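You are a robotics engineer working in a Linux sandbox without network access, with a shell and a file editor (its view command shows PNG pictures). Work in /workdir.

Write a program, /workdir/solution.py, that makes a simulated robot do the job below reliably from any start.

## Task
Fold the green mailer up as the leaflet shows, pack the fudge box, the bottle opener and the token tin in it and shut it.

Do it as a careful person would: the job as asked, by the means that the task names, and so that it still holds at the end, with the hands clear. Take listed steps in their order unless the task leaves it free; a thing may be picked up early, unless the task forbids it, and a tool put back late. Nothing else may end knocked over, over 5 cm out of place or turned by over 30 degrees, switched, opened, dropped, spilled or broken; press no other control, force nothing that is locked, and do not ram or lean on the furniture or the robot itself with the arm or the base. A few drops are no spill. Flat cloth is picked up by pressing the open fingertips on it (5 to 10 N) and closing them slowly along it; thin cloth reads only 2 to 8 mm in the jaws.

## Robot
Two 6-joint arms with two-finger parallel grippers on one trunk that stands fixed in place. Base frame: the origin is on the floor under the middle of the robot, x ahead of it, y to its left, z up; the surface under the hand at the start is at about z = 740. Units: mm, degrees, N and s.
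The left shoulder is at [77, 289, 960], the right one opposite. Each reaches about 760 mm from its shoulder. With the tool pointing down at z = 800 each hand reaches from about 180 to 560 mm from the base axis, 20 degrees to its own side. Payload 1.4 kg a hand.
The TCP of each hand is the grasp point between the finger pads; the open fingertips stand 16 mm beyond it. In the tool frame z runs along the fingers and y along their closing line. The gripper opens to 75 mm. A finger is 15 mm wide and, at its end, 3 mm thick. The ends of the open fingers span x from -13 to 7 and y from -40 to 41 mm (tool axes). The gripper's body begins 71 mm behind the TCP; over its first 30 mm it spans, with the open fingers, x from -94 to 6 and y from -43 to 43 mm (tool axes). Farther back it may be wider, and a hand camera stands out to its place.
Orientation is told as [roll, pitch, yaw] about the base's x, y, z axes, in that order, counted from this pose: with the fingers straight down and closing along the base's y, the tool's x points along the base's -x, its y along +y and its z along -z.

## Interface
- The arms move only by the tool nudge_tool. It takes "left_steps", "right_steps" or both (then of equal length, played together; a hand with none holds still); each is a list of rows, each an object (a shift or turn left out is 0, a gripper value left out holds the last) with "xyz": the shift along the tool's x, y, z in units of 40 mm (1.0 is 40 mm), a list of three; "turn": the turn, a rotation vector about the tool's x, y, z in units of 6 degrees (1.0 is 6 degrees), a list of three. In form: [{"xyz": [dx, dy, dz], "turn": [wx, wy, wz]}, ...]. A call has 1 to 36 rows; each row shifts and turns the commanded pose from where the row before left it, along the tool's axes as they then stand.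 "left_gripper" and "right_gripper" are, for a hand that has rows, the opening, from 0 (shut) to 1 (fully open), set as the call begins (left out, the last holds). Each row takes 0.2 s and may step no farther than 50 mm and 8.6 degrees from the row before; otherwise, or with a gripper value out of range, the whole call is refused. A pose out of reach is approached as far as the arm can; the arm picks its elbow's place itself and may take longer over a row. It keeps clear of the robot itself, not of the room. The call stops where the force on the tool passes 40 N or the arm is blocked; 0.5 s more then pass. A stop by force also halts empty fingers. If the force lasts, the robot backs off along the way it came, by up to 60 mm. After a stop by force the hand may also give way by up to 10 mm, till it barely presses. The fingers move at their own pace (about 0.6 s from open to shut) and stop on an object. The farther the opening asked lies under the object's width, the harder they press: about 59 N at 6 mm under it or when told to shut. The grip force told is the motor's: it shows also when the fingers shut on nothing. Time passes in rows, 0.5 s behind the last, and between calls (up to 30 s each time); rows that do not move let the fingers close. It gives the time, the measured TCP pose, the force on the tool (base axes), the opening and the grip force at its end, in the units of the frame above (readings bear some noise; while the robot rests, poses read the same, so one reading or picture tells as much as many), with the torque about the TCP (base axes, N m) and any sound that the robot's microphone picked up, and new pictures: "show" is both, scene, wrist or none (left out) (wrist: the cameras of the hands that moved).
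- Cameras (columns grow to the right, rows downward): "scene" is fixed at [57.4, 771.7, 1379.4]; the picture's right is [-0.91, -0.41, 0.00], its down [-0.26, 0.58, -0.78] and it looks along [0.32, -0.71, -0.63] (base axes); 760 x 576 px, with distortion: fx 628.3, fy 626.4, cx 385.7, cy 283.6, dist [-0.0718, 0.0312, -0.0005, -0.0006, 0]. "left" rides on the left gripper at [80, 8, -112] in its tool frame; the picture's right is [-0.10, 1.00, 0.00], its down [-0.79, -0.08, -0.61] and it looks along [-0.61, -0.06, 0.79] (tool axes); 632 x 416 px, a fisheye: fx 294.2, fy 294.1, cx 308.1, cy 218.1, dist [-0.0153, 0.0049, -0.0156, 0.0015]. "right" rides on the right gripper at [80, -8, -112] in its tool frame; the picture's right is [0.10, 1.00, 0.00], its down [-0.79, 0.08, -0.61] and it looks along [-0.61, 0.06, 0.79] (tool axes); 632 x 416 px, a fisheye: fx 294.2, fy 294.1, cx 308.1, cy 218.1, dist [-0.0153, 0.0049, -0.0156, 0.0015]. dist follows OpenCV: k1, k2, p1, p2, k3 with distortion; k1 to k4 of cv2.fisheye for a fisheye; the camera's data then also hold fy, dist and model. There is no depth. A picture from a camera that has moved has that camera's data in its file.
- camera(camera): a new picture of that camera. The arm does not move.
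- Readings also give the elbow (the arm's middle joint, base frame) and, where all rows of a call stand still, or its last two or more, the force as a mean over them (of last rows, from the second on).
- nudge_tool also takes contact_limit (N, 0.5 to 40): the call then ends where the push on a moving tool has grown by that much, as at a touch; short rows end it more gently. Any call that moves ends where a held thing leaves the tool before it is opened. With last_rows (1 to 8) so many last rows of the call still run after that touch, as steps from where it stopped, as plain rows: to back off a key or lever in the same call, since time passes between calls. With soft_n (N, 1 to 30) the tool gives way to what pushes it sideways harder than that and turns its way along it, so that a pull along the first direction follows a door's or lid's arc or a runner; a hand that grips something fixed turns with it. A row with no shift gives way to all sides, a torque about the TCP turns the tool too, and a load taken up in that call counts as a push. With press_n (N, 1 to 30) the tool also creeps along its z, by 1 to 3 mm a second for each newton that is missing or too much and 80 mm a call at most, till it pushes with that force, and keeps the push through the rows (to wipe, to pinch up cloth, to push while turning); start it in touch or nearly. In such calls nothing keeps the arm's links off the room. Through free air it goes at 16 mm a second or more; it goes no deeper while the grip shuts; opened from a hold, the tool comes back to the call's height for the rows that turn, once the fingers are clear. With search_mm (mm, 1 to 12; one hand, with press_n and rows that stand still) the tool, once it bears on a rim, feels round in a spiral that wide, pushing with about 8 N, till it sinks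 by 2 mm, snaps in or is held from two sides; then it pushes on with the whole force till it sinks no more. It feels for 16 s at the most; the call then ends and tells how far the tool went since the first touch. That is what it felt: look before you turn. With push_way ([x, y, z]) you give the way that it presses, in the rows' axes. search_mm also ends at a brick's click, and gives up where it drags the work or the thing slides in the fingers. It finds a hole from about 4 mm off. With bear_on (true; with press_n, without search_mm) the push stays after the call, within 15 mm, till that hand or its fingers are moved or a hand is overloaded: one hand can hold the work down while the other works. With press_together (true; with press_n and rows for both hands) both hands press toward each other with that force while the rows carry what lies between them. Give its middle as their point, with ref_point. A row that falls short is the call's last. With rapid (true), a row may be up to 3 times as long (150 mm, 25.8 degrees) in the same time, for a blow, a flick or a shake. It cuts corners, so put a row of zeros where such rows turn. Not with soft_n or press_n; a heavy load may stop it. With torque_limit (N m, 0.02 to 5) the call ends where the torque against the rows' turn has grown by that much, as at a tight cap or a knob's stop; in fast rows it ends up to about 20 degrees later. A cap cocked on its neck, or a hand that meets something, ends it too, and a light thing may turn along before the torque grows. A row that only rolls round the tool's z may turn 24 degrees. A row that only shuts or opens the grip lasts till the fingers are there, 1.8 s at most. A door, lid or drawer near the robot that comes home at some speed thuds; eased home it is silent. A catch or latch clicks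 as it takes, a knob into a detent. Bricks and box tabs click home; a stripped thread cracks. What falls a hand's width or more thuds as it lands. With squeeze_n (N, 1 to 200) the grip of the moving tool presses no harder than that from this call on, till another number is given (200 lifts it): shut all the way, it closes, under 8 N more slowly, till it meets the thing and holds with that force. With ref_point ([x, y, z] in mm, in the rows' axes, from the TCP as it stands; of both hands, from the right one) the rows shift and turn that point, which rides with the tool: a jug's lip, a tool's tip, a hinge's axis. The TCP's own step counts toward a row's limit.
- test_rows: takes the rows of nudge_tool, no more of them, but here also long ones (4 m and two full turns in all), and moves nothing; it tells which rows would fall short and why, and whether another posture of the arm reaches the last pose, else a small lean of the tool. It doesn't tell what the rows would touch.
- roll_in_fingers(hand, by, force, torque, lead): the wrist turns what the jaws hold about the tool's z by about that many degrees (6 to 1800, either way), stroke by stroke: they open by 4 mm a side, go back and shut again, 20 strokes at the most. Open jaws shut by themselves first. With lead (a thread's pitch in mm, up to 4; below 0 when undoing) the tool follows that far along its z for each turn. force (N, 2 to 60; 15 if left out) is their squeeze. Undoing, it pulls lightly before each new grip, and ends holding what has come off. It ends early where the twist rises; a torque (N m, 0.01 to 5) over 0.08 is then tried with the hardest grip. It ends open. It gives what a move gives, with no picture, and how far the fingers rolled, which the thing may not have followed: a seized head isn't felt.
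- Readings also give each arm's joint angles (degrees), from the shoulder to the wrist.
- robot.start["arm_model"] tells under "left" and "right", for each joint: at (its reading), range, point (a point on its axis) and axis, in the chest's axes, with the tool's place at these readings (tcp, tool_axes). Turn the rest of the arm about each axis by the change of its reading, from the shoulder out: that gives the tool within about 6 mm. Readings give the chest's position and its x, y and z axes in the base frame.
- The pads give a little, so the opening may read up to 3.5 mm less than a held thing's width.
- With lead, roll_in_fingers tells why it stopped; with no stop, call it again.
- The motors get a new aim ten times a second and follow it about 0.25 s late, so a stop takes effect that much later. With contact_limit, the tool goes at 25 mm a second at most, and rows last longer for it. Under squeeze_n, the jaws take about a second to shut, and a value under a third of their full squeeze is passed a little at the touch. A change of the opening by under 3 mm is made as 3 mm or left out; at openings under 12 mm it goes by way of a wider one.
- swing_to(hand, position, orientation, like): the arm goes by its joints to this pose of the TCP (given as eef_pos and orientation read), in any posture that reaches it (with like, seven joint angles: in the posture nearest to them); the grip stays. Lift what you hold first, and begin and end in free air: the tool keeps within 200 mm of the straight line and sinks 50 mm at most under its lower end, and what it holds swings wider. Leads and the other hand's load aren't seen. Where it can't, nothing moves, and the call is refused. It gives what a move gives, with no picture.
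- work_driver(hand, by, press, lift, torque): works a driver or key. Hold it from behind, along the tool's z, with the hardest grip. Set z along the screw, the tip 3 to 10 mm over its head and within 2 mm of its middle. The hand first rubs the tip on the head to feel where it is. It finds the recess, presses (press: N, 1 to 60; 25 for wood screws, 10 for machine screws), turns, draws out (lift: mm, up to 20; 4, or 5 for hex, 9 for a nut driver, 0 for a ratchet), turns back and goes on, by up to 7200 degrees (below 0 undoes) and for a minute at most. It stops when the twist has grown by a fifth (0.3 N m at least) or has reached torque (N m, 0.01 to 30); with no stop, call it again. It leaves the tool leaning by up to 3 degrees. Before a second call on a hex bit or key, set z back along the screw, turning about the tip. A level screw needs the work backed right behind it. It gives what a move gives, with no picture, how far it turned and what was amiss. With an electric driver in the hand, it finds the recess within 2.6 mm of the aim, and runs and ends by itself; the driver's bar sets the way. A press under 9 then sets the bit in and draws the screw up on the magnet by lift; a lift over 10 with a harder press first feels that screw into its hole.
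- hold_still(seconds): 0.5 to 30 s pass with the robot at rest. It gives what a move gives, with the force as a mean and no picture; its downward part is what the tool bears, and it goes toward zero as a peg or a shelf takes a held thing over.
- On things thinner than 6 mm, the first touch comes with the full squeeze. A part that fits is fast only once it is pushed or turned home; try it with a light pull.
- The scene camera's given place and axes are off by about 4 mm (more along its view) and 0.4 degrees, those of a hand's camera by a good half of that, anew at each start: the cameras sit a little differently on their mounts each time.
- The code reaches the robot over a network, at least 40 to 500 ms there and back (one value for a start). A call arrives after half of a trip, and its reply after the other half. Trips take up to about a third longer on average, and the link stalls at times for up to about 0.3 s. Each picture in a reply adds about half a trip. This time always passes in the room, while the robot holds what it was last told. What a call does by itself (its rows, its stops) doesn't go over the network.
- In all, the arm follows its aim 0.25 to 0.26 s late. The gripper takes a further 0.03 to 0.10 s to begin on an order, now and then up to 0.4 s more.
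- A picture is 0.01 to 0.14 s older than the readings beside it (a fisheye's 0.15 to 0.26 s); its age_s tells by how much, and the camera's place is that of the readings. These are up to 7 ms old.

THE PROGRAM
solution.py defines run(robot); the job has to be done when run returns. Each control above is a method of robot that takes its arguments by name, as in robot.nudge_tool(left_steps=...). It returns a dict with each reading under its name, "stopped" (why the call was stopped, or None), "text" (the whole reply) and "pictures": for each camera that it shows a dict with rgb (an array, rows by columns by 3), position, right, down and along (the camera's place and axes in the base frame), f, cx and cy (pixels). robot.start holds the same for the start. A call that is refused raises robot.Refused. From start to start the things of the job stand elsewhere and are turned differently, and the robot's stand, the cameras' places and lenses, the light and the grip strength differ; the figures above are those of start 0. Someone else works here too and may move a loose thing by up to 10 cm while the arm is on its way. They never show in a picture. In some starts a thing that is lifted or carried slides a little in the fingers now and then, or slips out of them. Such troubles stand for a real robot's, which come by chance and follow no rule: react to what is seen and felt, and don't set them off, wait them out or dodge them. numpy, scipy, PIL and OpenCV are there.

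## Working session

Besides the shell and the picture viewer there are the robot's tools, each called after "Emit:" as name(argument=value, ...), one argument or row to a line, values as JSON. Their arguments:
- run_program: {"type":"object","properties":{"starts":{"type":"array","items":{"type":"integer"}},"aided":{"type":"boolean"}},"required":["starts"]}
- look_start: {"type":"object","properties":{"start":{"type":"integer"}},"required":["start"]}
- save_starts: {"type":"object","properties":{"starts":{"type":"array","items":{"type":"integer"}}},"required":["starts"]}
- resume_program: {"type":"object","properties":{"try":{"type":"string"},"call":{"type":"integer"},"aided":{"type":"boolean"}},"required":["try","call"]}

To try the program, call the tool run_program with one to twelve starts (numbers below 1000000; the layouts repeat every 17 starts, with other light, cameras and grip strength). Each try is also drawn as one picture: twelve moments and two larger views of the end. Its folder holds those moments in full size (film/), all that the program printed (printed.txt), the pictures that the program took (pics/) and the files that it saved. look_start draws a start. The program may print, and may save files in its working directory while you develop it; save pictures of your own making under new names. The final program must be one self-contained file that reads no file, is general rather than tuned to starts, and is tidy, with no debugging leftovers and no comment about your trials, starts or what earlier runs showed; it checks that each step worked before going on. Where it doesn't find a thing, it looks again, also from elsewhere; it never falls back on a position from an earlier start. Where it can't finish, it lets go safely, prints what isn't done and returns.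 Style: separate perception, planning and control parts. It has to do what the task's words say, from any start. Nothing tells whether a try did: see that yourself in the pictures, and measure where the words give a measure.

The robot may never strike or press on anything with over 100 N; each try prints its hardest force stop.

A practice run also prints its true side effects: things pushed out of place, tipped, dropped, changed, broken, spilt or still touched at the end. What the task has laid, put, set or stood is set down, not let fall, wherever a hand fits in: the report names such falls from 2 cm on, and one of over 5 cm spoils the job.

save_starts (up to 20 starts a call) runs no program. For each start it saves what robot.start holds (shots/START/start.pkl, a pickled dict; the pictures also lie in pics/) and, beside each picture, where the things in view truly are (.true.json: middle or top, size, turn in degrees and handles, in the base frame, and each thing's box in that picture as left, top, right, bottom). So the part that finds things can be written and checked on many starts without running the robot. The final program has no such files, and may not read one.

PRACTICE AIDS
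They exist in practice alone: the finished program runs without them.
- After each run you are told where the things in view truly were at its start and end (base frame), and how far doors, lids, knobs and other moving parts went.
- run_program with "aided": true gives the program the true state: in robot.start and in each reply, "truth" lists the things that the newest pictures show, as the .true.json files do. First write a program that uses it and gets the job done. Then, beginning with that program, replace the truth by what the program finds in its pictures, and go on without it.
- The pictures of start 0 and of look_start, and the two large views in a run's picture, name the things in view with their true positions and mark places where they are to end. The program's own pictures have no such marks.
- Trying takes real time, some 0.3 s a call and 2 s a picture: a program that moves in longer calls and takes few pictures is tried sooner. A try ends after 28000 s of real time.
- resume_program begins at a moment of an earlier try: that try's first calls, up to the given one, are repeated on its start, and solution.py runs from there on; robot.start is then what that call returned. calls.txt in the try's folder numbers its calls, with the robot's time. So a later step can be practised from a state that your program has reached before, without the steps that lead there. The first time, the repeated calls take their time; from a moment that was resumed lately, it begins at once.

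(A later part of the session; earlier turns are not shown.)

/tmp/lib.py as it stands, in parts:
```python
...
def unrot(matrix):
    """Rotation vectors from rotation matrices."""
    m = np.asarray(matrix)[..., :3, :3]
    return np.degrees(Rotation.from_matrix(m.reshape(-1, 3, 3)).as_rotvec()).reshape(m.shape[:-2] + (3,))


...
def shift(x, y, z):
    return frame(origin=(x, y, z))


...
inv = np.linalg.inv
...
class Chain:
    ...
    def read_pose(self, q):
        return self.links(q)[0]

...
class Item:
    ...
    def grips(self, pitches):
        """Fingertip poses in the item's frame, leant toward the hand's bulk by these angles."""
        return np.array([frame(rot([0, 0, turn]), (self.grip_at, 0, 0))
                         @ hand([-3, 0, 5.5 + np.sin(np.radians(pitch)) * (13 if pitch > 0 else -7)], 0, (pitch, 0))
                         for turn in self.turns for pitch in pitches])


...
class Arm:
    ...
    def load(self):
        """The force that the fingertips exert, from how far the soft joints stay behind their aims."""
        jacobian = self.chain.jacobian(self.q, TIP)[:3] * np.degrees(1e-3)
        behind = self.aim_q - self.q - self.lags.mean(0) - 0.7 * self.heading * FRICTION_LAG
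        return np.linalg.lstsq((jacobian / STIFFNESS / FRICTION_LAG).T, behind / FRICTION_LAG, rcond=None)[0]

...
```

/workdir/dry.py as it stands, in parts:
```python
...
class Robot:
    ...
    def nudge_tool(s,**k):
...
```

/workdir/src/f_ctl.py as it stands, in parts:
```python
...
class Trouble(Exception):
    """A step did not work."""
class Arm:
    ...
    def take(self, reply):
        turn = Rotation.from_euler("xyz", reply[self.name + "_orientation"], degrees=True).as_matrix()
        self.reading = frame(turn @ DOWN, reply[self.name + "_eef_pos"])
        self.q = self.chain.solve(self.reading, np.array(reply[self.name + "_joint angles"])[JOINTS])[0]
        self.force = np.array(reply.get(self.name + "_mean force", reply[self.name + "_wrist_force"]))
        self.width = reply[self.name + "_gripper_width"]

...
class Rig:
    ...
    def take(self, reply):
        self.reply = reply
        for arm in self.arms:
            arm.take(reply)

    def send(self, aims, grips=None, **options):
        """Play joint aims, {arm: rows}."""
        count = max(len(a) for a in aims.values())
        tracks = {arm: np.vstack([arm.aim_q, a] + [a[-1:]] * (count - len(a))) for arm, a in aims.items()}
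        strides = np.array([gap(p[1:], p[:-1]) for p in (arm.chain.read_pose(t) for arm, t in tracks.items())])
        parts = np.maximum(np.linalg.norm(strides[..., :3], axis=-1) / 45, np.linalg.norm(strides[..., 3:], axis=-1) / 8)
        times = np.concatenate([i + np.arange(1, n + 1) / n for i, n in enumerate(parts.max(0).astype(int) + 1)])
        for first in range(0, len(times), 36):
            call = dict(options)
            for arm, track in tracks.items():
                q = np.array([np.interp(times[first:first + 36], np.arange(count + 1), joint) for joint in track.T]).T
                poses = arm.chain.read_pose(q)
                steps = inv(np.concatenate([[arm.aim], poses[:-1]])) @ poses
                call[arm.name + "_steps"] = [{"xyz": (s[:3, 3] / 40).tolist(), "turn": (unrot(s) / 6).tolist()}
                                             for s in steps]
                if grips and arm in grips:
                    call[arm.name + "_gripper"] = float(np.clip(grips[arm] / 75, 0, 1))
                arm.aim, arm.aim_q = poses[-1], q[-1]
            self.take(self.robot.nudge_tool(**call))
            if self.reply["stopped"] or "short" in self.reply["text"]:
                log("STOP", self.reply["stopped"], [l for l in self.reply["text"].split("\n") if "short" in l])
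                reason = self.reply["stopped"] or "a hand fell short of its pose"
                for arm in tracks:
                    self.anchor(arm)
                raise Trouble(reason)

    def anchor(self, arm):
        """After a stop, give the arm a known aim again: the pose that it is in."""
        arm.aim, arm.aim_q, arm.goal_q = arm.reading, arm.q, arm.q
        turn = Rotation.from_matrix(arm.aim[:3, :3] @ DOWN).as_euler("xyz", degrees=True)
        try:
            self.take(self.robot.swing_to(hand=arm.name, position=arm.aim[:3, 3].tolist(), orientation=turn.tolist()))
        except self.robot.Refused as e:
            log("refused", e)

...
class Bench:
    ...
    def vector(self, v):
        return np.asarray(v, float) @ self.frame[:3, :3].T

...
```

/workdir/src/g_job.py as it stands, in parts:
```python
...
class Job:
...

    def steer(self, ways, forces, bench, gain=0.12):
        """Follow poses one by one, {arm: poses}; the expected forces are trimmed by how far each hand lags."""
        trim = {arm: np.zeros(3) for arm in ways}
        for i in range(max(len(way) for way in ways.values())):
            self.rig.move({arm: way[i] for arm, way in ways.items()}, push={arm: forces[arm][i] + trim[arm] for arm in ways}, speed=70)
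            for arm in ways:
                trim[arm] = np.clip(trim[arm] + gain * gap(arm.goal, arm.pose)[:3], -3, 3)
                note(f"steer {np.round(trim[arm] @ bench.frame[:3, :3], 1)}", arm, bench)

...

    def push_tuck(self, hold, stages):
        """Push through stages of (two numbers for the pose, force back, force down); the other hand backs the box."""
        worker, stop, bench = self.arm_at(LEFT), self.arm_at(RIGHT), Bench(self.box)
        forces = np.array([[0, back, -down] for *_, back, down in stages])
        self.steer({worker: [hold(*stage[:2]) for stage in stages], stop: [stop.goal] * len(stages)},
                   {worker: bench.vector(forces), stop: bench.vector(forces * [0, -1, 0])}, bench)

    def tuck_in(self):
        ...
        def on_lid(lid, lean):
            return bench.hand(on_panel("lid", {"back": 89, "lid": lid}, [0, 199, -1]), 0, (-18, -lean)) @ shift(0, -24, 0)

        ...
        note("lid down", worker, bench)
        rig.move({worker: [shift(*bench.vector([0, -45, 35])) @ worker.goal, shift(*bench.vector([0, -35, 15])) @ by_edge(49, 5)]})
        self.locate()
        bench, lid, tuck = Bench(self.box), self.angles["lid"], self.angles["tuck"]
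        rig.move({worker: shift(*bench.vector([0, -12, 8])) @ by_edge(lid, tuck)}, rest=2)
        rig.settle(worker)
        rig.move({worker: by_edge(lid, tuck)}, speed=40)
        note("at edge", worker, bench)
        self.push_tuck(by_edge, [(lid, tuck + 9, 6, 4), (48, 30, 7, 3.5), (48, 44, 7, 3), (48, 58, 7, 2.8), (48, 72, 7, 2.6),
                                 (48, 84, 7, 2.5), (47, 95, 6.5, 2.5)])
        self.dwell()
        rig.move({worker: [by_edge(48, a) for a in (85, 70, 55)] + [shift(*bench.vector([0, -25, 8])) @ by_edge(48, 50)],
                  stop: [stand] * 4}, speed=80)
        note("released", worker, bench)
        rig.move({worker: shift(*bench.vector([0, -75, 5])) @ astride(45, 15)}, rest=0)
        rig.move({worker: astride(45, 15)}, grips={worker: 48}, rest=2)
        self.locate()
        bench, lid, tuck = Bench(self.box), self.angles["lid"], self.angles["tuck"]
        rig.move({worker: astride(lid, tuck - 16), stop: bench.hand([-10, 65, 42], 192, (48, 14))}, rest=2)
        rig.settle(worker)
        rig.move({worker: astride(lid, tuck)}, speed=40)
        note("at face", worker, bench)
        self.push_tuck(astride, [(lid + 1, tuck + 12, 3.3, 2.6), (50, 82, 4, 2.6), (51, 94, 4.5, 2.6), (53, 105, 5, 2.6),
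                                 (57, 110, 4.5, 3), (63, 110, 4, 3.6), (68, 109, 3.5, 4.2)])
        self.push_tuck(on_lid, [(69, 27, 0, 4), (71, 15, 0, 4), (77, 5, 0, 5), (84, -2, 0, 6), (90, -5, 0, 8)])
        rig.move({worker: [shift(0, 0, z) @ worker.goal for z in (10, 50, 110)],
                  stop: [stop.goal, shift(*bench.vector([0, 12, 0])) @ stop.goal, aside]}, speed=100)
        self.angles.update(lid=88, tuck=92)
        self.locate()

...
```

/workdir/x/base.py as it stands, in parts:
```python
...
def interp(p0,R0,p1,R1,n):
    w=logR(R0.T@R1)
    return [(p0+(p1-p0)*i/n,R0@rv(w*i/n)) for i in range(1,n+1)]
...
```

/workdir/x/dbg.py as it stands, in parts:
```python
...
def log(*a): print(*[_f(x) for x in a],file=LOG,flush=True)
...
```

Emit:
resume_program(
  try="041_start16",
  call=388,
  aided=true,
)

```text
start 16: the program ran to its end; ended at 848 s after 39 calls; force stops 0; side effects: invite box lid is still touched; picture: runs/046_start16/film.png
truly, at the start (base frame, mm): green mailer middle [448.0, 8.0, 741.0], turned -94.0 degrees; fudge box middle [599.0, 433.0, 748.0], turned 173.0 degrees; green mailer inside top [452.0, 7.0, 743.0], turned -94.0 degrees; bottle opener middle [699.0, -274.0, 748.0], turned -14.0 degrees; token tin middle [587.0, -212.0, 748.0], turned 62.0 degrees; green mailer left front ear middle [367.0, 134.0, 741.0], turned to -0.0 degrees (shut 90.0, open 0.0); green mailer front wall middle [358.0, 13.0, 741.0], turned to -0.0 degrees (shut 90.0, open 0.0); green mailer left outer wall middle [456.0, 137.0, 741.0], turned to -0.0 degrees (shut 90.0, open 0.0); green mailer left wall top middle [459.0, 172.0, 741.0], turned to 0.0 degrees (shut 90.0, open 0.0); green mailer right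 front ear middle [351.0, -108.0, 741.0], turned to -0.0 degrees (shut 90.0, open 0.0); green mailer left inner wall middle [461.0, 206.0, 741.0], turned to 0.0 degrees (shut 90.0, open 0.0); green mailer left back ear middle [545.0, 123.0, 741.0], turned to 0.0 degrees (shut 90.0, open 0.0); green mailer right outer wall middle [440.0, -122.0, 741.0], turned to -0.0 degrees (shut 90.0, open 0.0); green mailer back wall middle [538.0, 2.0, 741.0], turned to -0.0 degrees (shut 90.0, open 0.0); green mailer right wall top middle [437.0, -157.0, 741.0], turned to 0.0 degrees (shut 90.0, open 0.0); green mailer right inner wall middle [435.0, -191.0, 741.0], turned to 0.0 degrees (shut 90.0, open 0.0)
truly, at the end (base frame, mm): green mailer middle [424.0, -10.0, 741.0], turned -89.0 degrees; green mailer back wall middle [483.0, -9.0, 773.0], turned to 90.4 degrees (shut 90.0, open 0.0); green mailer tuck flap middle [370.0, -11.0, 810.0], turned to 101.7 degrees (shut 90.0, open 0.0); green mailer lid middle [428.0, -10.0, 821.0], turned to 72.4 degrees (shut 90.0, open 0.0); green mailer front wall middle [365.0, -11.0, 773.0], turned to 89.6 degrees (shut 90.0, open 0.0); green mailer left lid wing middle [419.0, 77.0, 799.0], turned to 88.6 degrees (shut 90.0, open 0.0); green mailer right back ear middle [458.0, -105.0, 771.0], turned to 89.5 degrees (shut 90.0, open 0.0); green mailer right lid wing middle [421.0, -98.0, 799.0], turned to 88.6 degrees (shut 90.0, open 0.0); green mailer left wall top middle [423.0, 85.0, 804.0], turned to 93.7 degrees (shut 90.0, open 0.0); green mailer right wall top middle [425.0, -105.0, 804.0], turned to 94.7 degrees (shut 90.0, open 0.0); green mailer right inner wall middle [425.0, -101.0, 773.0], turned to 84.7 degrees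 (shut 90.0, open 0.0); green mailer right outer wall middle [425.0, -109.0, 773.0], turned to 89.6 degrees (shut 90.0, open 0.0); green mailer left outer wall middle [423.0, 89.0, 773.0], turned to 89.6 degrees (shut 90.0, open 0.0); leaflet middle [921.0, 64.0, 873.0], turned -88.0 degrees
truly, parts that move: green mailer left front ear turns from 90 (shut) to 0 (open) degrees: -0 at the start, -0 to -0 on the way, -0 at the end; green mailer front wall turns from 90 (shut) to 0 (open) degrees: -0 at the start, -0 to 89.6 on the way, 89.6 at the end; green mailer left outer wall turns from 90 (shut) to 0 (open) degrees: -0 at the start, -0 to 89.6 on the way, 89.6 at the end; green mailer left wall top turns from 90 (shut) to 0 (open) degrees: 0 at the start, 0 to 93.7 on the way, 93.7 at the end; green mailer right front ear turns from 90 (shut) to 0 (open) degrees: -0 at the start, -0 to 89.5 on the way, 89.5 at the end; green mailer left inner wall turns from 90 (shut) to 0 (open) degrees: 0 at the start, 0 to 85.7 on the way, 85.7 at the end; green mailer left back ear turns from 90 (shut) to 0 (open) degrees: 0 at the start, 0 to 0 on the way, 0 at the end; green mailer right outer wall turns from 90 (shut) to 0 (open) degrees: -0 at the start, -0 to 89.6 on the way, 89.6 at the end
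trouble stopped in row 4 (left hand): the held thing left the tool; the commanded pose is now the measured one
```

```bash
cd /workdir && ./lg2 | sed 's/[LR] lid wing=[0-9.]* *//g; s/ F \[.*\] / /' | grep -v "w 0 *$"
```

```text
# 046_start16
== tuck_in 784.6
794.6 lid down [-0.8 -53.3 166.6] lag [0.8 -5.2 0.3] w 0 lid=47.3 tuck flap=10.6
797 located tuck flap=10.1
805.4 steer [ 0.6 -0.4  0.2] [2.8 -85.8 152.3] lag [5.1 -3.5 1.8] w 0 lid=48.2 tuck flap=19.0
806.6 steer [ 1.4 -0.9 -0. ] [1.7 -89.1 143.6] lag [6.3 -4.2 -2.2] w 0 lid=49.8 tuck flap=23.9
808 steer [ 2.2 -0.7 -0.3] [1.5 -95.4 128.5] lag [6.7 1.8 -2.1] w 0 lid=54.2 tuck flap=27.1
809.4 steer [ 3.   0.3 -0.5] [1.3 -98.3 112.9] lag [7.1 8.1 -1.3] w 0 lid=57.8 tuck flap=33.1
811 steer [ 3.1  1.1 -0.7] [1.4 -90.6 99.5] lag [7.2 7.1 -1.8] w 0 lid=59.2 tuck flap=42.1
812.5 steer [ 3.1  1.4 -0.9] [1.4 -76.6 89.1] lag [7.3 1.4 -1.9] w 0 lid=55.8 tuck flap=62.6
813.9 steer [ 3.   0.5 -1.4] [4.4 -57.5 85.4] lag [4.4 -7.9 -4.2] w 0 lid=48.7 tuck flap=88.4
819.7 held M=[424 -9 742 -89 0] lid=44.6 tuck flap=99.7
822.1 released [10.6 -113.7 130.7] lag [-2.3 -3.9 -2.7] w 0 lid=44.8 tuck flap=56.5
826.5 located lid=44.7
833.5 at face [-1.5 -40.4 159.3] lag [-1 -2.1 -2.1] w 47.9 tuck flap=57.0
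834.7 steer [-0.1 -0.5 -0.1] [-1.8 -37.2 147.5] lag [-0.7 -4.4 -0.9] w 47.9 lid=45.3 tuck flap=73.9
836.2 steer [-0.2 -1.1 -0.4] [-1.7 -36.5 131.3] lag [-0.8 -4.7 -2.4] w 47.9 lid=49.8 tuck flap=87.2
837.5 steer [-0.1 -1.3 -0.1] [-3.2 -33.9 117.9] lag [0.8 -1.5 2.1] w 47.9 lid=54.3 tuck flap=96.3
839 steer [ 0.6 -1.   0.6] [-7.6 -31.5 104.2] lag [5.5 2.6 6.1] w 47.9 lid=55 tuck flap=104.3
840.2 steer [ 1.2 -0.9  0.7] [-7.6 -27.5 99.9] lag [5.6 0.7 0.5] w 47.9 lid=56.3 tuck flap=109.6
841.4 steer [ 1.6 -0.8  0.4] [-4.5 -29.1 90.5] lag [2.6 0.6 -1.8] w 48.2 lid=63.8 tuck flap=108.3
842.7 steer [ 1.7 -0.7  0.4] [-3.1 -30.8 79.4] lag [1.1 0.9 -0.3] w 48.2 lid=72 tuck flap=106.1
843.9 steer [0.5 0.1 0.6] [-2.1 -32.3 79.6] lag [3.8 0.5 5] w 48.5 lid=72.4 tuck flap=103.1
STOP stopped in row 4 (left hand): the held thing left the tool; the commanded pose is now the measured one []
TROUBLE stopped in row 4 (left hand): the held thing left the tool; the commanded pose is now the measured one
```

```bash
cd /workdir && python3 - <<'E'
p='src/g_job.py';s=open(p).read()
s=s.replace("def steer(self, ways, forces, bench, gain=0.12):","def steer(self, ways, forces, bench, grips, gain=0.12):")
s=s.replace("push={arm: forces[arm][i] + trim[arm] for arm in ways}, speed=70)","push={arm: forces[arm][i] + trim[arm] for arm in ways},\n                          speed=70, grips=grips)")
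s=s.replace("def push_tuck(self, hold, stages):","def push_tuck(self, hold, width, stages):")
s=s.replace("stop: bench.vector(forces * [0, -1, 0])}, bench)","stop: bench.vector(forces * [0, -1, 0])}, bench, {worker: width})")
s=s.replace("self.push_tuck(by_edge, [","self.push_tuck(by_edge, 0, [").replace("self.push_tuck(astride, [","self.push_tuck(astride, 48, [").replace("self.push_tuck(on_lid, [(69, 27, 0, 4), (71, 15, 0, 4), (77, 5, 0, 5)","self.push_tuck(on_lid, 58, [(70, 22, 0, 4), (73, 12, 0, 4), (78, 4, 0, 5)")
s=s.replace("[0, 199, -1]), 0, (-18, -lean)) @ shift(0, -24, 0)","[0, 197, -1]), 0, (-18, -lean)) @ shift(0, -29, 0)")
s=s.replace("(63, 110, 4, 3.6), (68, 109, 3.5, 4.2)","(63, 110, 4, 3.4), (67, 109, 3.5, 3.8)")
open(p,'w').write(s)
p='src/f_ctl.py';s=open(p).read()
i=s.index("        for first in range(0, len(times), 36):");j=s.index("    def anchor(")
s=s[:i]+'''        while len(times):
            call = dict(options)
            for arm, track in tracks.items():
                q = np.array([np.interp(times[:36], np.arange(count + 1), joint) for joint in track.T]).T
                poses = arm.chain.read_pose(q)
                steps = inv(np.concatenate([[arm.aim], poses[:-1]])) @ poses
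                call[arm.name + "_steps"] = [{"xyz": (s[:3, 3] / 40).tolist(), "turn": (unrot(s) / 6).tolist()}
                                             for s in steps]
                if grips and arm in grips:
                    call[arm.name + "_gripper"] = float(np.clip(grips[arm] / 75, 0, 1))
                arm.aim, arm.aim_q = poses[-1], q[-1]
            self.take(self.robot.nudge_tool(**call))
            times = times[36:]
            if self.reply["stopped"] or "short by" in self.reply["text"]:
                log("STOP", self.reply["stopped"], [l for l in self.reply["text"].split("\\n") if "short" in l])
                reason = self.reply["stopped"] or "a hand fell short of its pose"
                for arm in tracks:
                    self.anchor(arm)
                raise Trouble(reason)

'''+s[j:]
open(p,'w').write(s)
E
./mk 41 tuck_in shut_lid >/dev/null; tail -1 /tmp/dry/log.txt
```

```text
== end 78.4
```

Emit:
resume_program(
  try="041_start16",
  call=388,
  aided=true,
)

```text
start 16: the program ran to its end; ended at 874 s after 49 calls; force stops 0; side effects: none; picture: runs/047_start16/film.png
truly, at the start (base frame, mm): green mailer middle [448.0, 8.0, 741.0], turned -94.0 degrees; fudge box middle [599.0, 433.0, 748.0], turned 173.0 degrees; green mailer inside top [452.0, 7.0, 743.0], turned -94.0 degrees; bottle opener middle [699.0, -274.0, 748.0], turned -14.0 degrees; token tin middle [587.0, -212.0, 748.0], turned 62.0 degrees; green mailer left front ear middle [367.0, 134.0, 741.0], turned to -0.0 degrees (shut 90.0, open 0.0); green mailer front wall middle [358.0, 13.0, 741.0], turned to -0.0 degrees (shut 90.0, open 0.0); green mailer left outer wall middle [456.0, 137.0, 741.0], turned to -0.0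 degrees (shut 90.0, open 0.0); green mailer left wall top middle [459.0, 172.0, 741.0], turned to 0.0 degrees (shut 90.0, open 0.0); green mailer right front ear middle [351.0, -108.0, 741.0], turned to -0.0 degrees (shut 90.0, open 0.0); green mailer left inner wall middle [461.0, 206.0, 741.0], turned to 0.0 degrees (shut 90.0, open 0.0); green mailer left back ear middle [545.0, 123.0, 741.0], turned to 0.0 degrees (shut 90.0, open 0.0); green mailer right outer wall middle [440.0, -122.0, 741.0], turned to -0.0 degrees (shut 90.0, open 0.0); green mailer back wall middle [538.0, 2.0, 741.0], turned to -0.0 degrees (shut 90.0, open 0.0); green mailer right wall top middle [437.0, -157.0, 741.0], turned to 0.0 degrees (shut 90.0, open 0.0); green mailer right inner wall middle [435.0, -191.0, 741.0], turned to 0.0 degrees (shut 90.0, open 0.0)
truly, at the end (base frame, mm): green mailer middle [427.0, -7.0, 741.0], turned -89.0 degrees; green mailer right wall top middle [429.0, -102.0, 804.0], turned to 94.5 degrees (shut 90.0, open 0.0); green mailer right outer wall middle [429.0, -106.0, 773.0], turned to 89.6 degrees (shut 90.0, open 0.0); green mailer right inner wall middle [429.0, -99.0, 773.0], turned to 84.8 degrees (shut 90.0, open 0.0); green mailer lid middle [428.0, -7.0, 802.0], turned to 91.2 degrees (shut 90.0, open 0.0); green mailer right lid wing middle [430.0, -95.0, 779.0], turned to 89.0 degrees (shut 90.0, open 0.0); green mailer left wall top middle [425.0, 88.0, 804.0], turned to 93.5 degrees (shut 90.0, open 0.0); green mailer front wall middle [368.0, -8.0, 773.0], turned to 89.3 degrees (shut 90.0, open 0.0); green mailer tuck flap middle [371.0, -8.0, 772.0], turned to 88.4 degrees (shut 90.0, open 0.0); green mailer left lid wing middle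 [426.0, 80.0, 779.0], turned to 89.0 degrees (shut 90.0, open 0.0); green mailer back wall middle [486.0, -6.0, 773.0], turned to 91.1 degrees (shut 90.0, open 0.0); green mailer left inner wall middle [426.0, 84.0, 773.0], turned to 85.8 degrees (shut 90.0, open 0.0); green mailer left outer wall middle [425.0, 91.0, 773.0], turned to 89.6 degrees (shut 90.0, open 0.0)
truly, parts that move: green mailer left front ear turns from 90 (shut) to 0 (open) degrees: -0 at the start, -0 to -0 on the way, -0 at the end; green mailer front wall turns from 90 (shut) to 0 (open) degrees: -0 at the start, -0 to 89.6 on the way, 89.3 at the end; green mailer left outer wall turns from 90 (shut) to 0 (open) degrees: -0 at the start, -0 to 89.6 on the way, 89.6 at the end; green mailer left wall top turns from 90 (shut) to 0 (open) degrees: 0 at the start, 0 to 93.7 on the way, 93.5 at the end; green mailer right front ear turns from 90 (shut) to 0 (open) degrees: -0 at the start, -0 to 89.5 on the way, 89.5 at the end; green mailer left inner wall turns from 90 (shut) to 0 (open) degrees: 0 at the start, 0 to 85.8 on the way, 85.8 at the end; green mailer left back ear turns from 90 (shut) to 0 (open) degrees: 0 at the start, 0 to 0 on the way, 0 at the end; green mailer right outer wall turns from 90 (shut) to 0 (open) degrees: -0 at the start, -0 to 89.6 on the way, 89.6 at the end
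```

```bash
cd /workdir && ./lg2 | sed 's/[LR] lid wing=[0-9.]* *//g; s/ F \[.*\] / /' | grep -v "w 0 *$"
```

```text
# 047_start16
== tuck_in 784.6
794.9 lid down [-0.9 -53 166.7] lag [0.9 -5.5 0.3] w 0 lid=47.1 tuck flap=10.6
797.3 located tuck flap=10.1
804.5 steer [ 0.8 -0.4  0.3] [1.2 -85.7 152.4] lag [6.7 -3.3 2.2] w 0 lid=48.2 tuck flap=19.3
805.7 steer [ 1.6 -0.8 -0. ] [1.2 -89.6 144] lag [6.8 -3.7 -2.5] w 0 lid=50.3 tuck flap=22.5
807.2 steer [ 2.5 -0.6 -0.3] [0.9 -95.6 128.5] lag [7.3 2.1 -2] w 0 lid=54.6 tuck flap=26.2
808.7 steer [ 3.   0.1 -0.5] [1.4 -96.4 113] lag [7 6.1 -1.4] w 0 lid=57.3 tuck flap=34.4
810.1 steer [ 3.   1.2 -0.5] [1.1 -92.4 98] lag [7.4 8.9 -0.3] w 0 lid=57.6 tuck flap=48.5
811.5 steer [ 3.   1.  -0.5] [0.9 -72.9 87.1] lag [7.9 -2.3 0.1] w 0 lid=53.3 tuck flap=72.3
812.7 steer [ 3.   0.3 -0.6] [2.1 -59.7 82.5] lag [6.7 -5.7 -1.3] w 0 lid=50 tuck flap=88.7
818.5 held M=[427 -7 741 -89 0] lid=47.8 tuck flap=94.7
821 released [10.3 -115.3 130.7] lag [-2 -2.3 -2.7] w 0 lid=47.5 tuck flap=53.8
825.5 located lid=47.3
832.5 at face [-1.6 -44.6 155.5] lag [-0.9 -1.5 -1.9] w 47.9 lid=47.2 tuck flap=54.7
833.7 steer [-0.1 -0.3 -0. ] [-1.9 -43.1 142.9] lag [-0.7 -2.2 -0.1] w 47.9 lid=49 tuck flap=68.1
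835.2 steer [-0.2 -0.6 -0.3] [-1.9 -38.6 131.1] lag [-0.6 -2.6 -2.2] w 47.9 lid=50.7 tuck flap=83.3
836.4 steer [ 0.1 -0.6  0.1] [-4.5 -35.1 116.9] lag [2.1 -0.3 3.1] w 47.9 lid=55.1 tuck flap=93.3
837.9 steer [ 0.3 -0.7  0.1] [-3.6 -28.4 110.3] lag [1.5 -0.5 0.1] w 47.9 lid=55.7 tuck flap=104.3
839.1 steer [ 0.4 -0.4  0.4] [-3.3 -28.7 98.2] lag [1.4 2 2.2] w 47.9 lid=61.1 tuck flap=106.4
840.3 steer [ 0.5 -0.1  0.6] [-2.1 -31.1 86.4] lag [0.2 2.7 2.2] w 47.9 lid=67.4 tuck flap=104.3
841.6 steer [0.4 0.1 0.4] [-1.1 -31.3 83.1] lag [-0.8 1.5 -2] w 48.2 lid=69.4
843.2 steer [-0.  -0.6  0.2] [1.9 -31.4 80.7] lag [-0.2 -4.6 1.9] w 58.4 lid=70.5 tuck flap=102.1
844.9 steer [-0.1 -1.3  0.1] [1.5 -32.7 84.4] lag [-0.6 -6.2 -0.7] w 58.4 
846.5 steer [-0.3 -1.9  0.4] [2 -36.3 79.2] lag [-1.7 -5.1 2.2] w 58.4 lid=78.6 tuck flap=98.6
848 steer [-0.4 -2.3  1. ] [0.9 -39.5 71.8] lag [-1.1 -3.5 4.9] w 58.4 lid=86.3 tuck flap=93.1
849.2 steer [-0.6 -2.7  1.4] [0.6 -40.2 66.7] lag [-1 -3.5 3.7] w 58.1 lid=91.2 tuck flap=88.4
852.8 located M=[427 -7 741 -89 0]
== shut_lid 852.8
865.3 held lid=91.3 tuck flap=88.2
873.7 held lid=91.2 tuck flap=88.4
873.7 located 
== end 873.7
```

```bash
cd /workdir
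cp -r src /workdir/src_047; cat x/s1.py; python3 - <<'E'
import pickle,numpy as np,cv2
rows=[]
for s in (17,21,26):
    V=pickle.load(open(f'/workdir/runs/040_start{s}/views.pkl','rb'))
    print(s,[(v['arm'],np.round(v['pose'][:3,3]).tolist() if v['pose'] is not None else None) for v in V])
    ims=[cv2.resize(np.asarray(v['pic']['rgb']),(474,312)) for v in V[:3]]
    rows.append(np.hstack(ims))
cv2.imwrite('/workdir/pics/a.png',np.vstack(rows)[...,::-1])
E
```

```text
def run(robot):
    rig=Rig(robot);T={t['name']:t for t in robot.start['truth']};t0=time.time();log('wall',time.time())
    S=[]
    def shot(arm=None):
        v=rig.look(arm);S.append(dict(arm=arm and arm.name,pic=rig.seen['pictures'][arm.name if arm else 'scene'],pose=v.pose,q={a.name:a.q for a in rig.arms},truth=rig.seen.get('truth')))
        T.update({t['name']:t for t in rig.seen.get('truth',[])})
    sg={rig.left:1,rig.right:-1}
    rig.move({a:hand([300,s*380,950],s*10) for a,s in sg.items()},speed=220,rest=2)
    shot();[shot(a) for a in sg]
    rig.move({a:hand([330,s*400,950],-s*85) for a,s in sg.items()},speed=250,rest=2)
    [shot(a) for a in sg]
    for n,a in(('fudge box',rig.left),('bottle opener',rig.right),('token tin',rig.right)):
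        c=np.array(T[n]['centre']);d=c[:2]-a.chain.points[0,:2];r=np.linalg.norm(d);yaw=np.degrees(np.arctan2(d[1],d[0]))
        p=np.r_[c[:2]-d/r*max(0,r-520)*.5,830]
        if c[0]<330: yaw=-80*sg[a]
        try:
            rig.move({a:[shift(0,0,60)@hand(p,yaw,a.easy_lean(p,5)),hand(p,yaw,a.easy_lean(p,5))]},speed=220,rest=2);shot(a)
            rig.move({a:shift(0,0,60)@a.goal},speed=220)
        except Trouble as e: log(e)
    pickle.dump(S,open('views.pkl','wb'));log('wall',time.time(),rig.reply['t'])
17 [(None, [204.0, 715.0, 1505.0]), ('left', [223.0, 375.0, 1073.0]), ('right', [219.0, -377.0, 1079.0]), ('left', [332.0, 479.0, 1080.0]), ('right', [331.0, -480.0, 1078.0]), ('left', [226.0, 410.0, 956.0]), ('right', [406.0, -305.0, 948.0]), ('right', [186.0, -313.0, 983.0])]
21 [(None, [83.0, 1023.0, 1616.0]), ('left', [224.0, 375.0, 1077.0]), ('right', [220.0, -375.0, 1077.0]), ('left', [331.0, 479.0, 1080.0]), ('right', [330.0, -479.0, 1079.0]), ('left', [284.0, 326.0, 946.0]), ('right', [396.0, -340.0, 951.0]), ('right', [218.0, -456.0, 957.0])]
26 [(None, [318.0, 613.0, 1571.0]), ('left', [223.0, 373.0, 1077.0]), ('right', [218.0, -374.0, 1076.0]), ('left', [328.0, 479.0, 1080.0]), ('right', [332.0, -480.0, 1079.0]), ('left', [472.0, 313.0, 903.0]), ('right', [410.0, -354.0, 942.0]), ('right', [284.0, -328.0, 948.0])]
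```

View /workdir/pics/a.png

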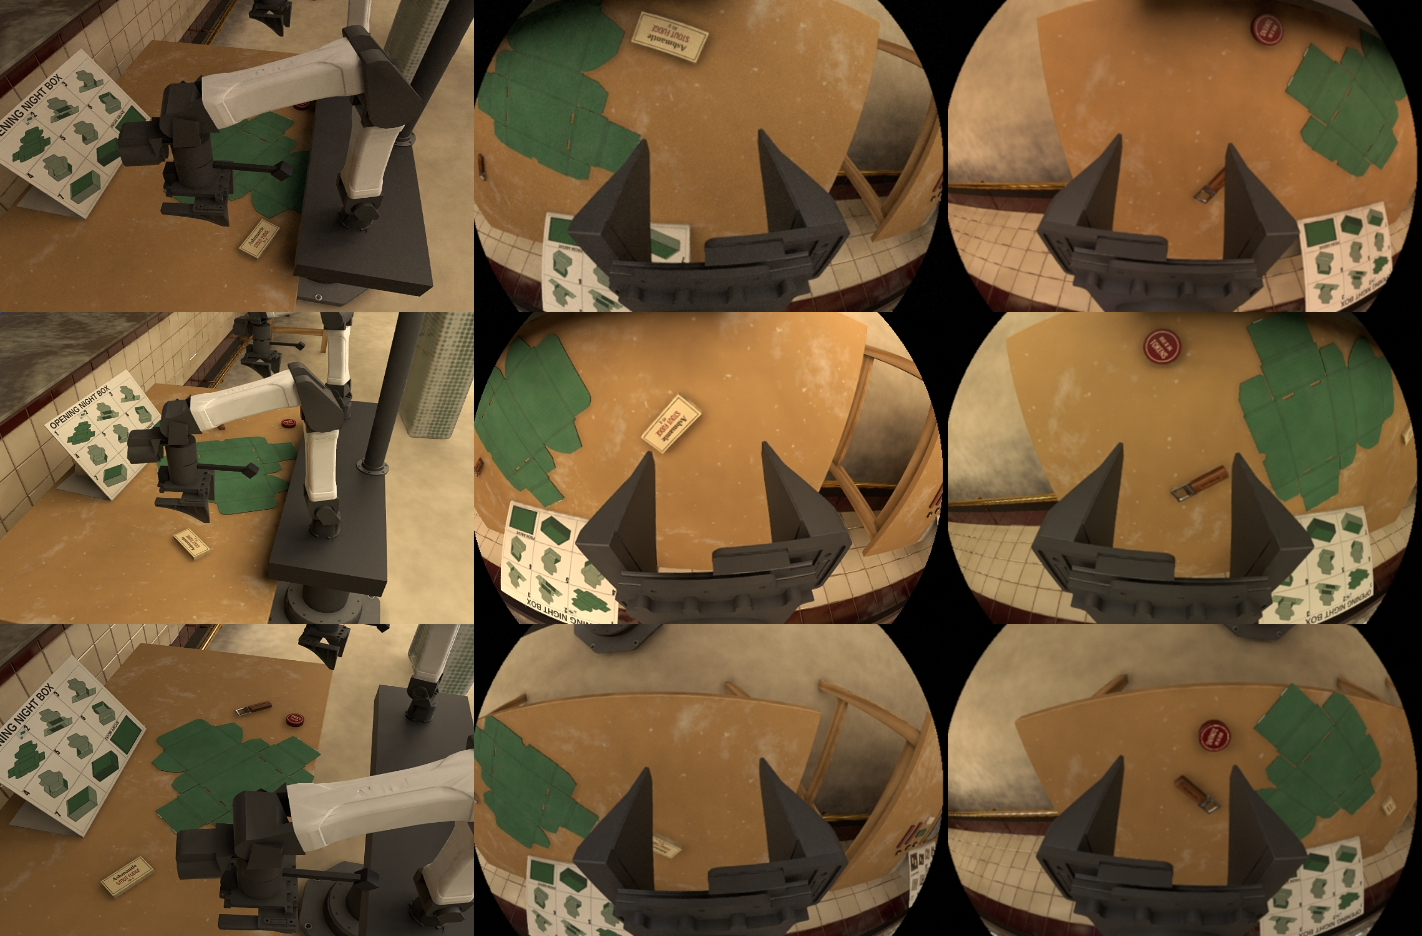

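```bash
cd /workdir && ls shots/3 shots/3/pics; python3 - <<'E'
import json
print(json.dumps(json.load(open('/workdir/shots/3/pics/000_right.true.json')))[:700])
E
python3 - <<'E'
import pickle,numpy as np,cv2
rows=[]
ims=[]
for s in (17,21,24,26,29,30):
    V=pickle.load(open(f'/workdir/runs/040_start{s}/views.pkl','rb'))
    for v in V[5:]:
        ims.append(cv2.resize(np.asarray(v['pic']['rgb'])[:300,116:516],(266,200),interpolation=cv2.INTER_AREA))
while len(ims)%6: ims.append(ims[0]*0)
cv2.imwrite('/workdir/pics/a.png',np.vstack([np.hstack(ims[i:i+6]) for i in range(0,len(ims),6)])[...,::-1])
E
```

```text
shots/3:
pics
start.pkl

shots/3/pics:
000_left.json
000_left.png
000_left.true.json
000_right.json
000_right.png
000_right.true.json
000_scene.json
000_scene.png
000_scene.true.json
{"time_s": 0.0, "things": [{"name": "green mailer", "centre": [362.0, -13.0, 741.0], "size": [196.0, 118.0, 3.0], "yaw": -122.0, "tilt": 0, "foot_top_z": [740.0, 743.0], "box": [305, 61, 472, 222]}, {"name": "fudge box", "centre": [423.0, 450.0, 748.0], "size": [100.0, 48.0, 17.0], "yaw": 77.0, "tilt": 0, "foot_top_z": [740.0, 757.0], "box": [558, 213, 590, 249]}, {"name": "green mailer inside", "top": [366.0, -15.0, 743.0], "size": [152.0, 91.0], "yaw": -122.0}, {"name": "bottle opener", "centre": [504.0, -336.0, 748.0], "size": [114.0, 34.0, 17.0], "yaw": -177.0, "tilt": 0, "foot_top_z": [740.0, 757.0], "box": [136, 180, 168, 242]}, {"name": "token tin", "centre": [307.0, -312.0, 748.0], "
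```

View /workdir/pics/a.png

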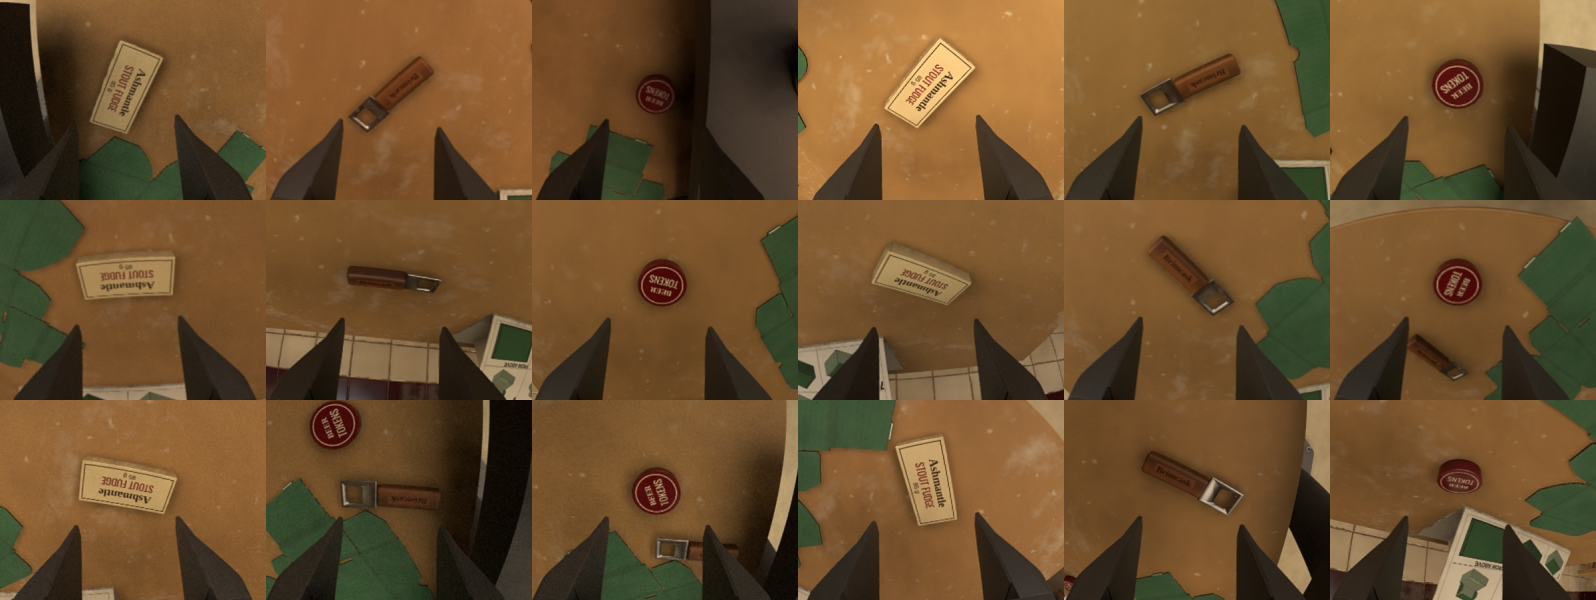

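```bash
cd /workdir && cat > /tmp/t.py <<'E'
import pickle,numpy as np,cv2
def chroma(rgb):
    l=np.log(cv2.GaussianBlur(rgb.astype(np.float32),(0,0),1.0)+3)
    return np.dstack([l[...,0]-l[...,1],l[...,1]-l[...,2]]),l[...,1]
rows=[]
for s,k in ((17,7),(21,2),(26,1),(29,6)):
    V=pickle.load(open(f'/workdir/runs/040_start{s}/views.pkl','rb'));rgb=np.asarray(V[k]['pic']['rgb'])
    c,L=chroma(rgb)
    m=(c[...,0]>0.2)&(c[...,1]>0.45)&(L>3.5);ref=np.median(c[m],0);print(s,ref,np.exp(np.median(L[m])))
    d=c-ref
    f=lambda x:cv2.applyColorMap(np.clip(128+x*200,0,255).astype(np.uint8),cv2.COLORMAP_TURBO)
    rows.append(np.hstack([cv2.resize(i,(474,312)) for i in(rgb[...,::-1],f(d[...,0]),f(d[...,1]))]))
cv2.imwrite('/workdir/pics/a.png',np.vstack(rows))
E
python3 /tmp/t.py
```

```text
17 [0.43396807 0.6539583 ] 78.524635
21 [0.313452   0.63891864] 112.09021
26 [0.3398676  0.57206655] 97.36932
29 [0.34554434 0.6104078 ] 80.39373
```

View /workdir/pics/a.png

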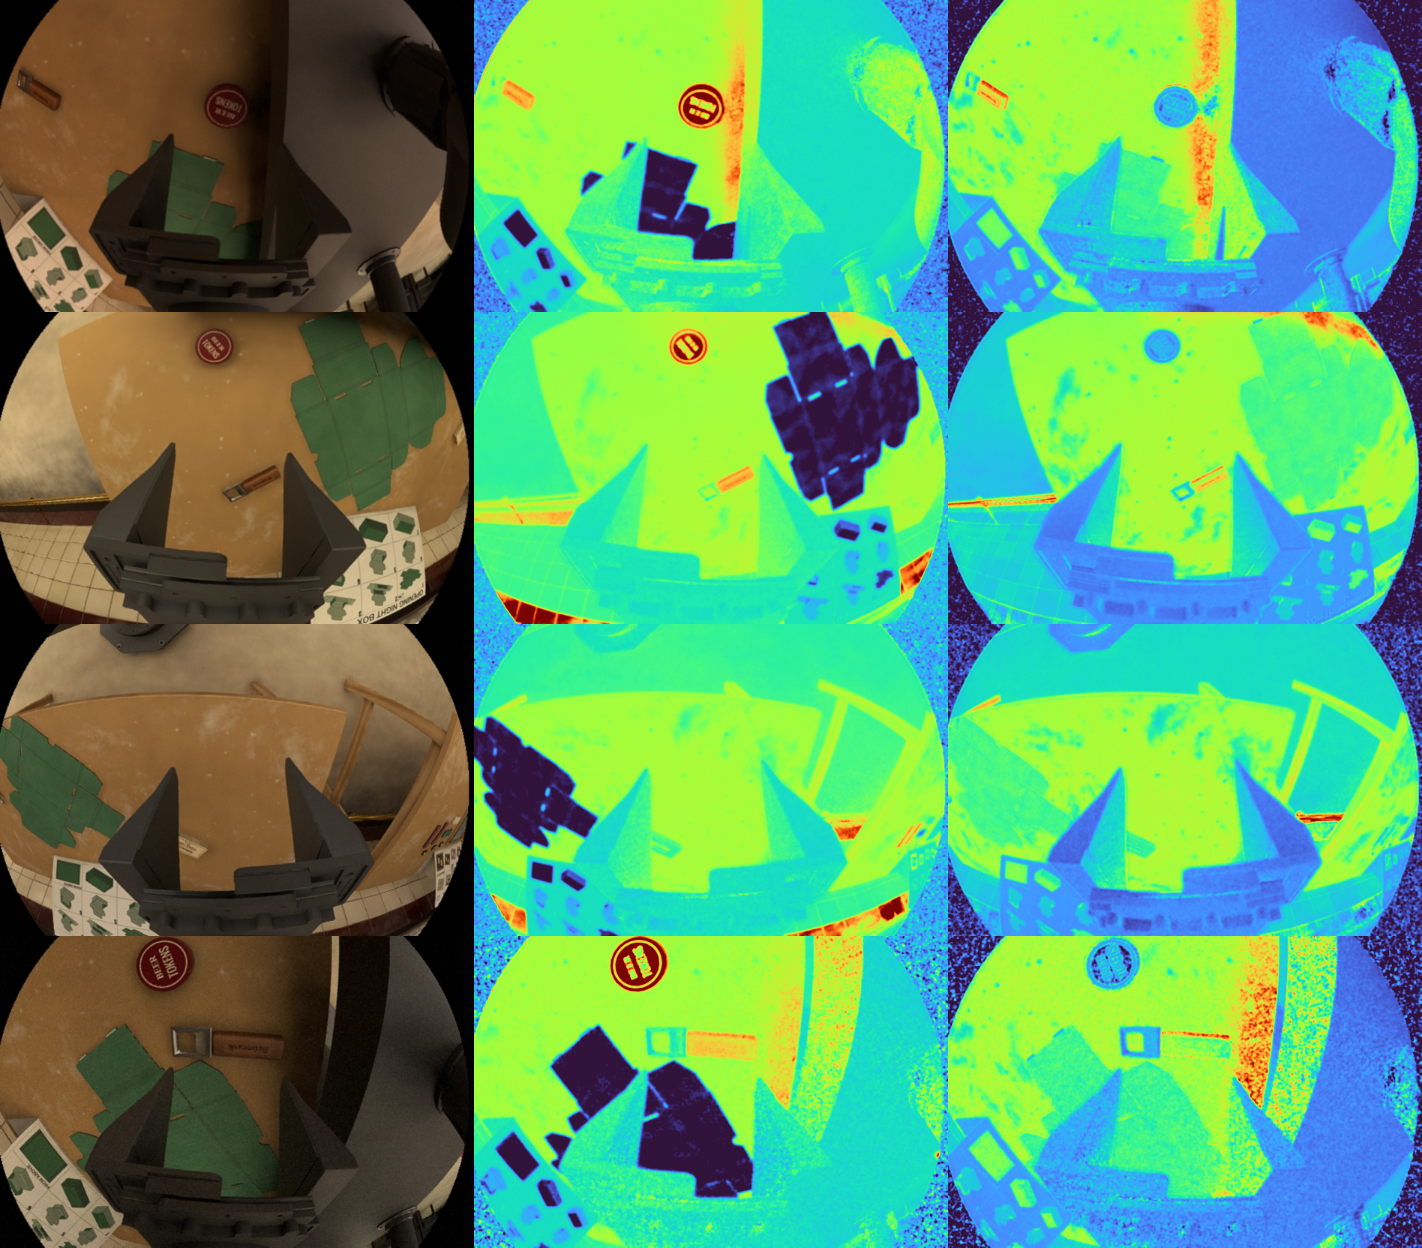

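```bash
cd /workdir && python3 - <<'E'
import pickle,numpy as np,json
for s in (17,21,24,26,29,30):
    V=pickle.load(open(f'/workdir/runs/040_start{s}/views.pkl','rb'));H={}
    for k,v in enumerate(V):
        for t in v['truth'] or []:
            if t['name'] in('fudge box','bottle opener','token tin','green mailer'):
                e=(t['centre'][0],t['centre'][1],t['yaw'])
                if not H.get(t['name']) or H[t['name']][-1][1]!=e: H.setdefault(t['name'],[]).append((k,e))
    print(s,{n:h for n,h in H.items() if len(h)>1})
print()
for s in range(17):
    T={}
    for c in('scene','left','right'):
        for t in json.load(open(f'/workdir/shots/{s}/pics/000_{c}.true.json'))['things']: T[t['name']]=t
    print(s,*[f"{n.split()[-1]}({T[n]['centre'][0]:.0f},{T[n]['centre'][1]:.0f},{T[n]['yaw']:.0f})" if n in T else n+'?' for n in('green mailer','fudge box','bottle opener','token tin','leaflet')])
print(T['leaflet'])
E
```

```text
17 {}
21 {}
24 {}
26 {}
29 {}
30 {}

0 mailer(362,49,65) box(244,335,-111) opener(499,-297,-38) tin(206,-227,-25) leaflet?
1 mailer(428,87,-89) box(593,320,-144) opener(352,-376,141) tin(316,-199,134) leaflet?
2 mailer(480,88,176) box(513,330,-172) opener(519,-334,176) tin(366,-216,48) leaflet?
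3 mailer(362,-13,-122) box(423,450,77) opener(504,-336,-177) tin(307,-312,-152) leaflet?
4 mailer(391,-108,26) box(374,326,-40) opener(487,-338,-63) tin(236,-382,33) leaflet?
5 mailer(438,137,-97) box(392,455,-19) opener(437,-274,-105) tin(622,-96,67) leaflet?
6 mailer(432,162,-70) box(340,460,-114) opener(330,-302,149) tin(610,-87,-169) leaflet?
7 mailer(503,-48,42) box(526,233,-97) opener(704,-279,90) tin(425,-353,-107) leaflet?
8 mailer(345,14,34) box(379,346,-140) opener(462,-395,-26) tin(408,-217,-125) leaflet?
9 mailer(465,-42,-127) box(629,309,-124) opener(508,-359,39) tin(377,-327,-23) leaflet?
10 mailer(324,-12,-110) box(531,264,11) opener(663,-306,-46) tin(442,-341,-125) leaflet?
11 mailer(427,99,-111) box(590,409,-154) opener(382,-332,-71) tin(284,-234,-24) leaflet?
12 mailer(320,-74,-67) box(413,294,-107) opener(252,-273,-6) tin(302,-360,-76) leaflet?
13 mailer(353,192,-72) box(340,485,43) opener(323,-199,148) tin(607,9,-68) leaflet?
14 mailer(497,50,108) box(325,502,54) opener(376,-274,-70) tin(330,-409,-48) leaflet?
15 mailer(299,82,-84) box(444,465,-110) opener(511,-310,-37) tin(380,-174,-165) leaflet?
16 mailer(448,8,-94) box(599,433,173) opener(699,-274,-14) tin(587,-212,62) leaflet?Traceback (most recent call last):
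  File "<stdin>", line 16, in <module>
KeyError: 'leaflet'
```

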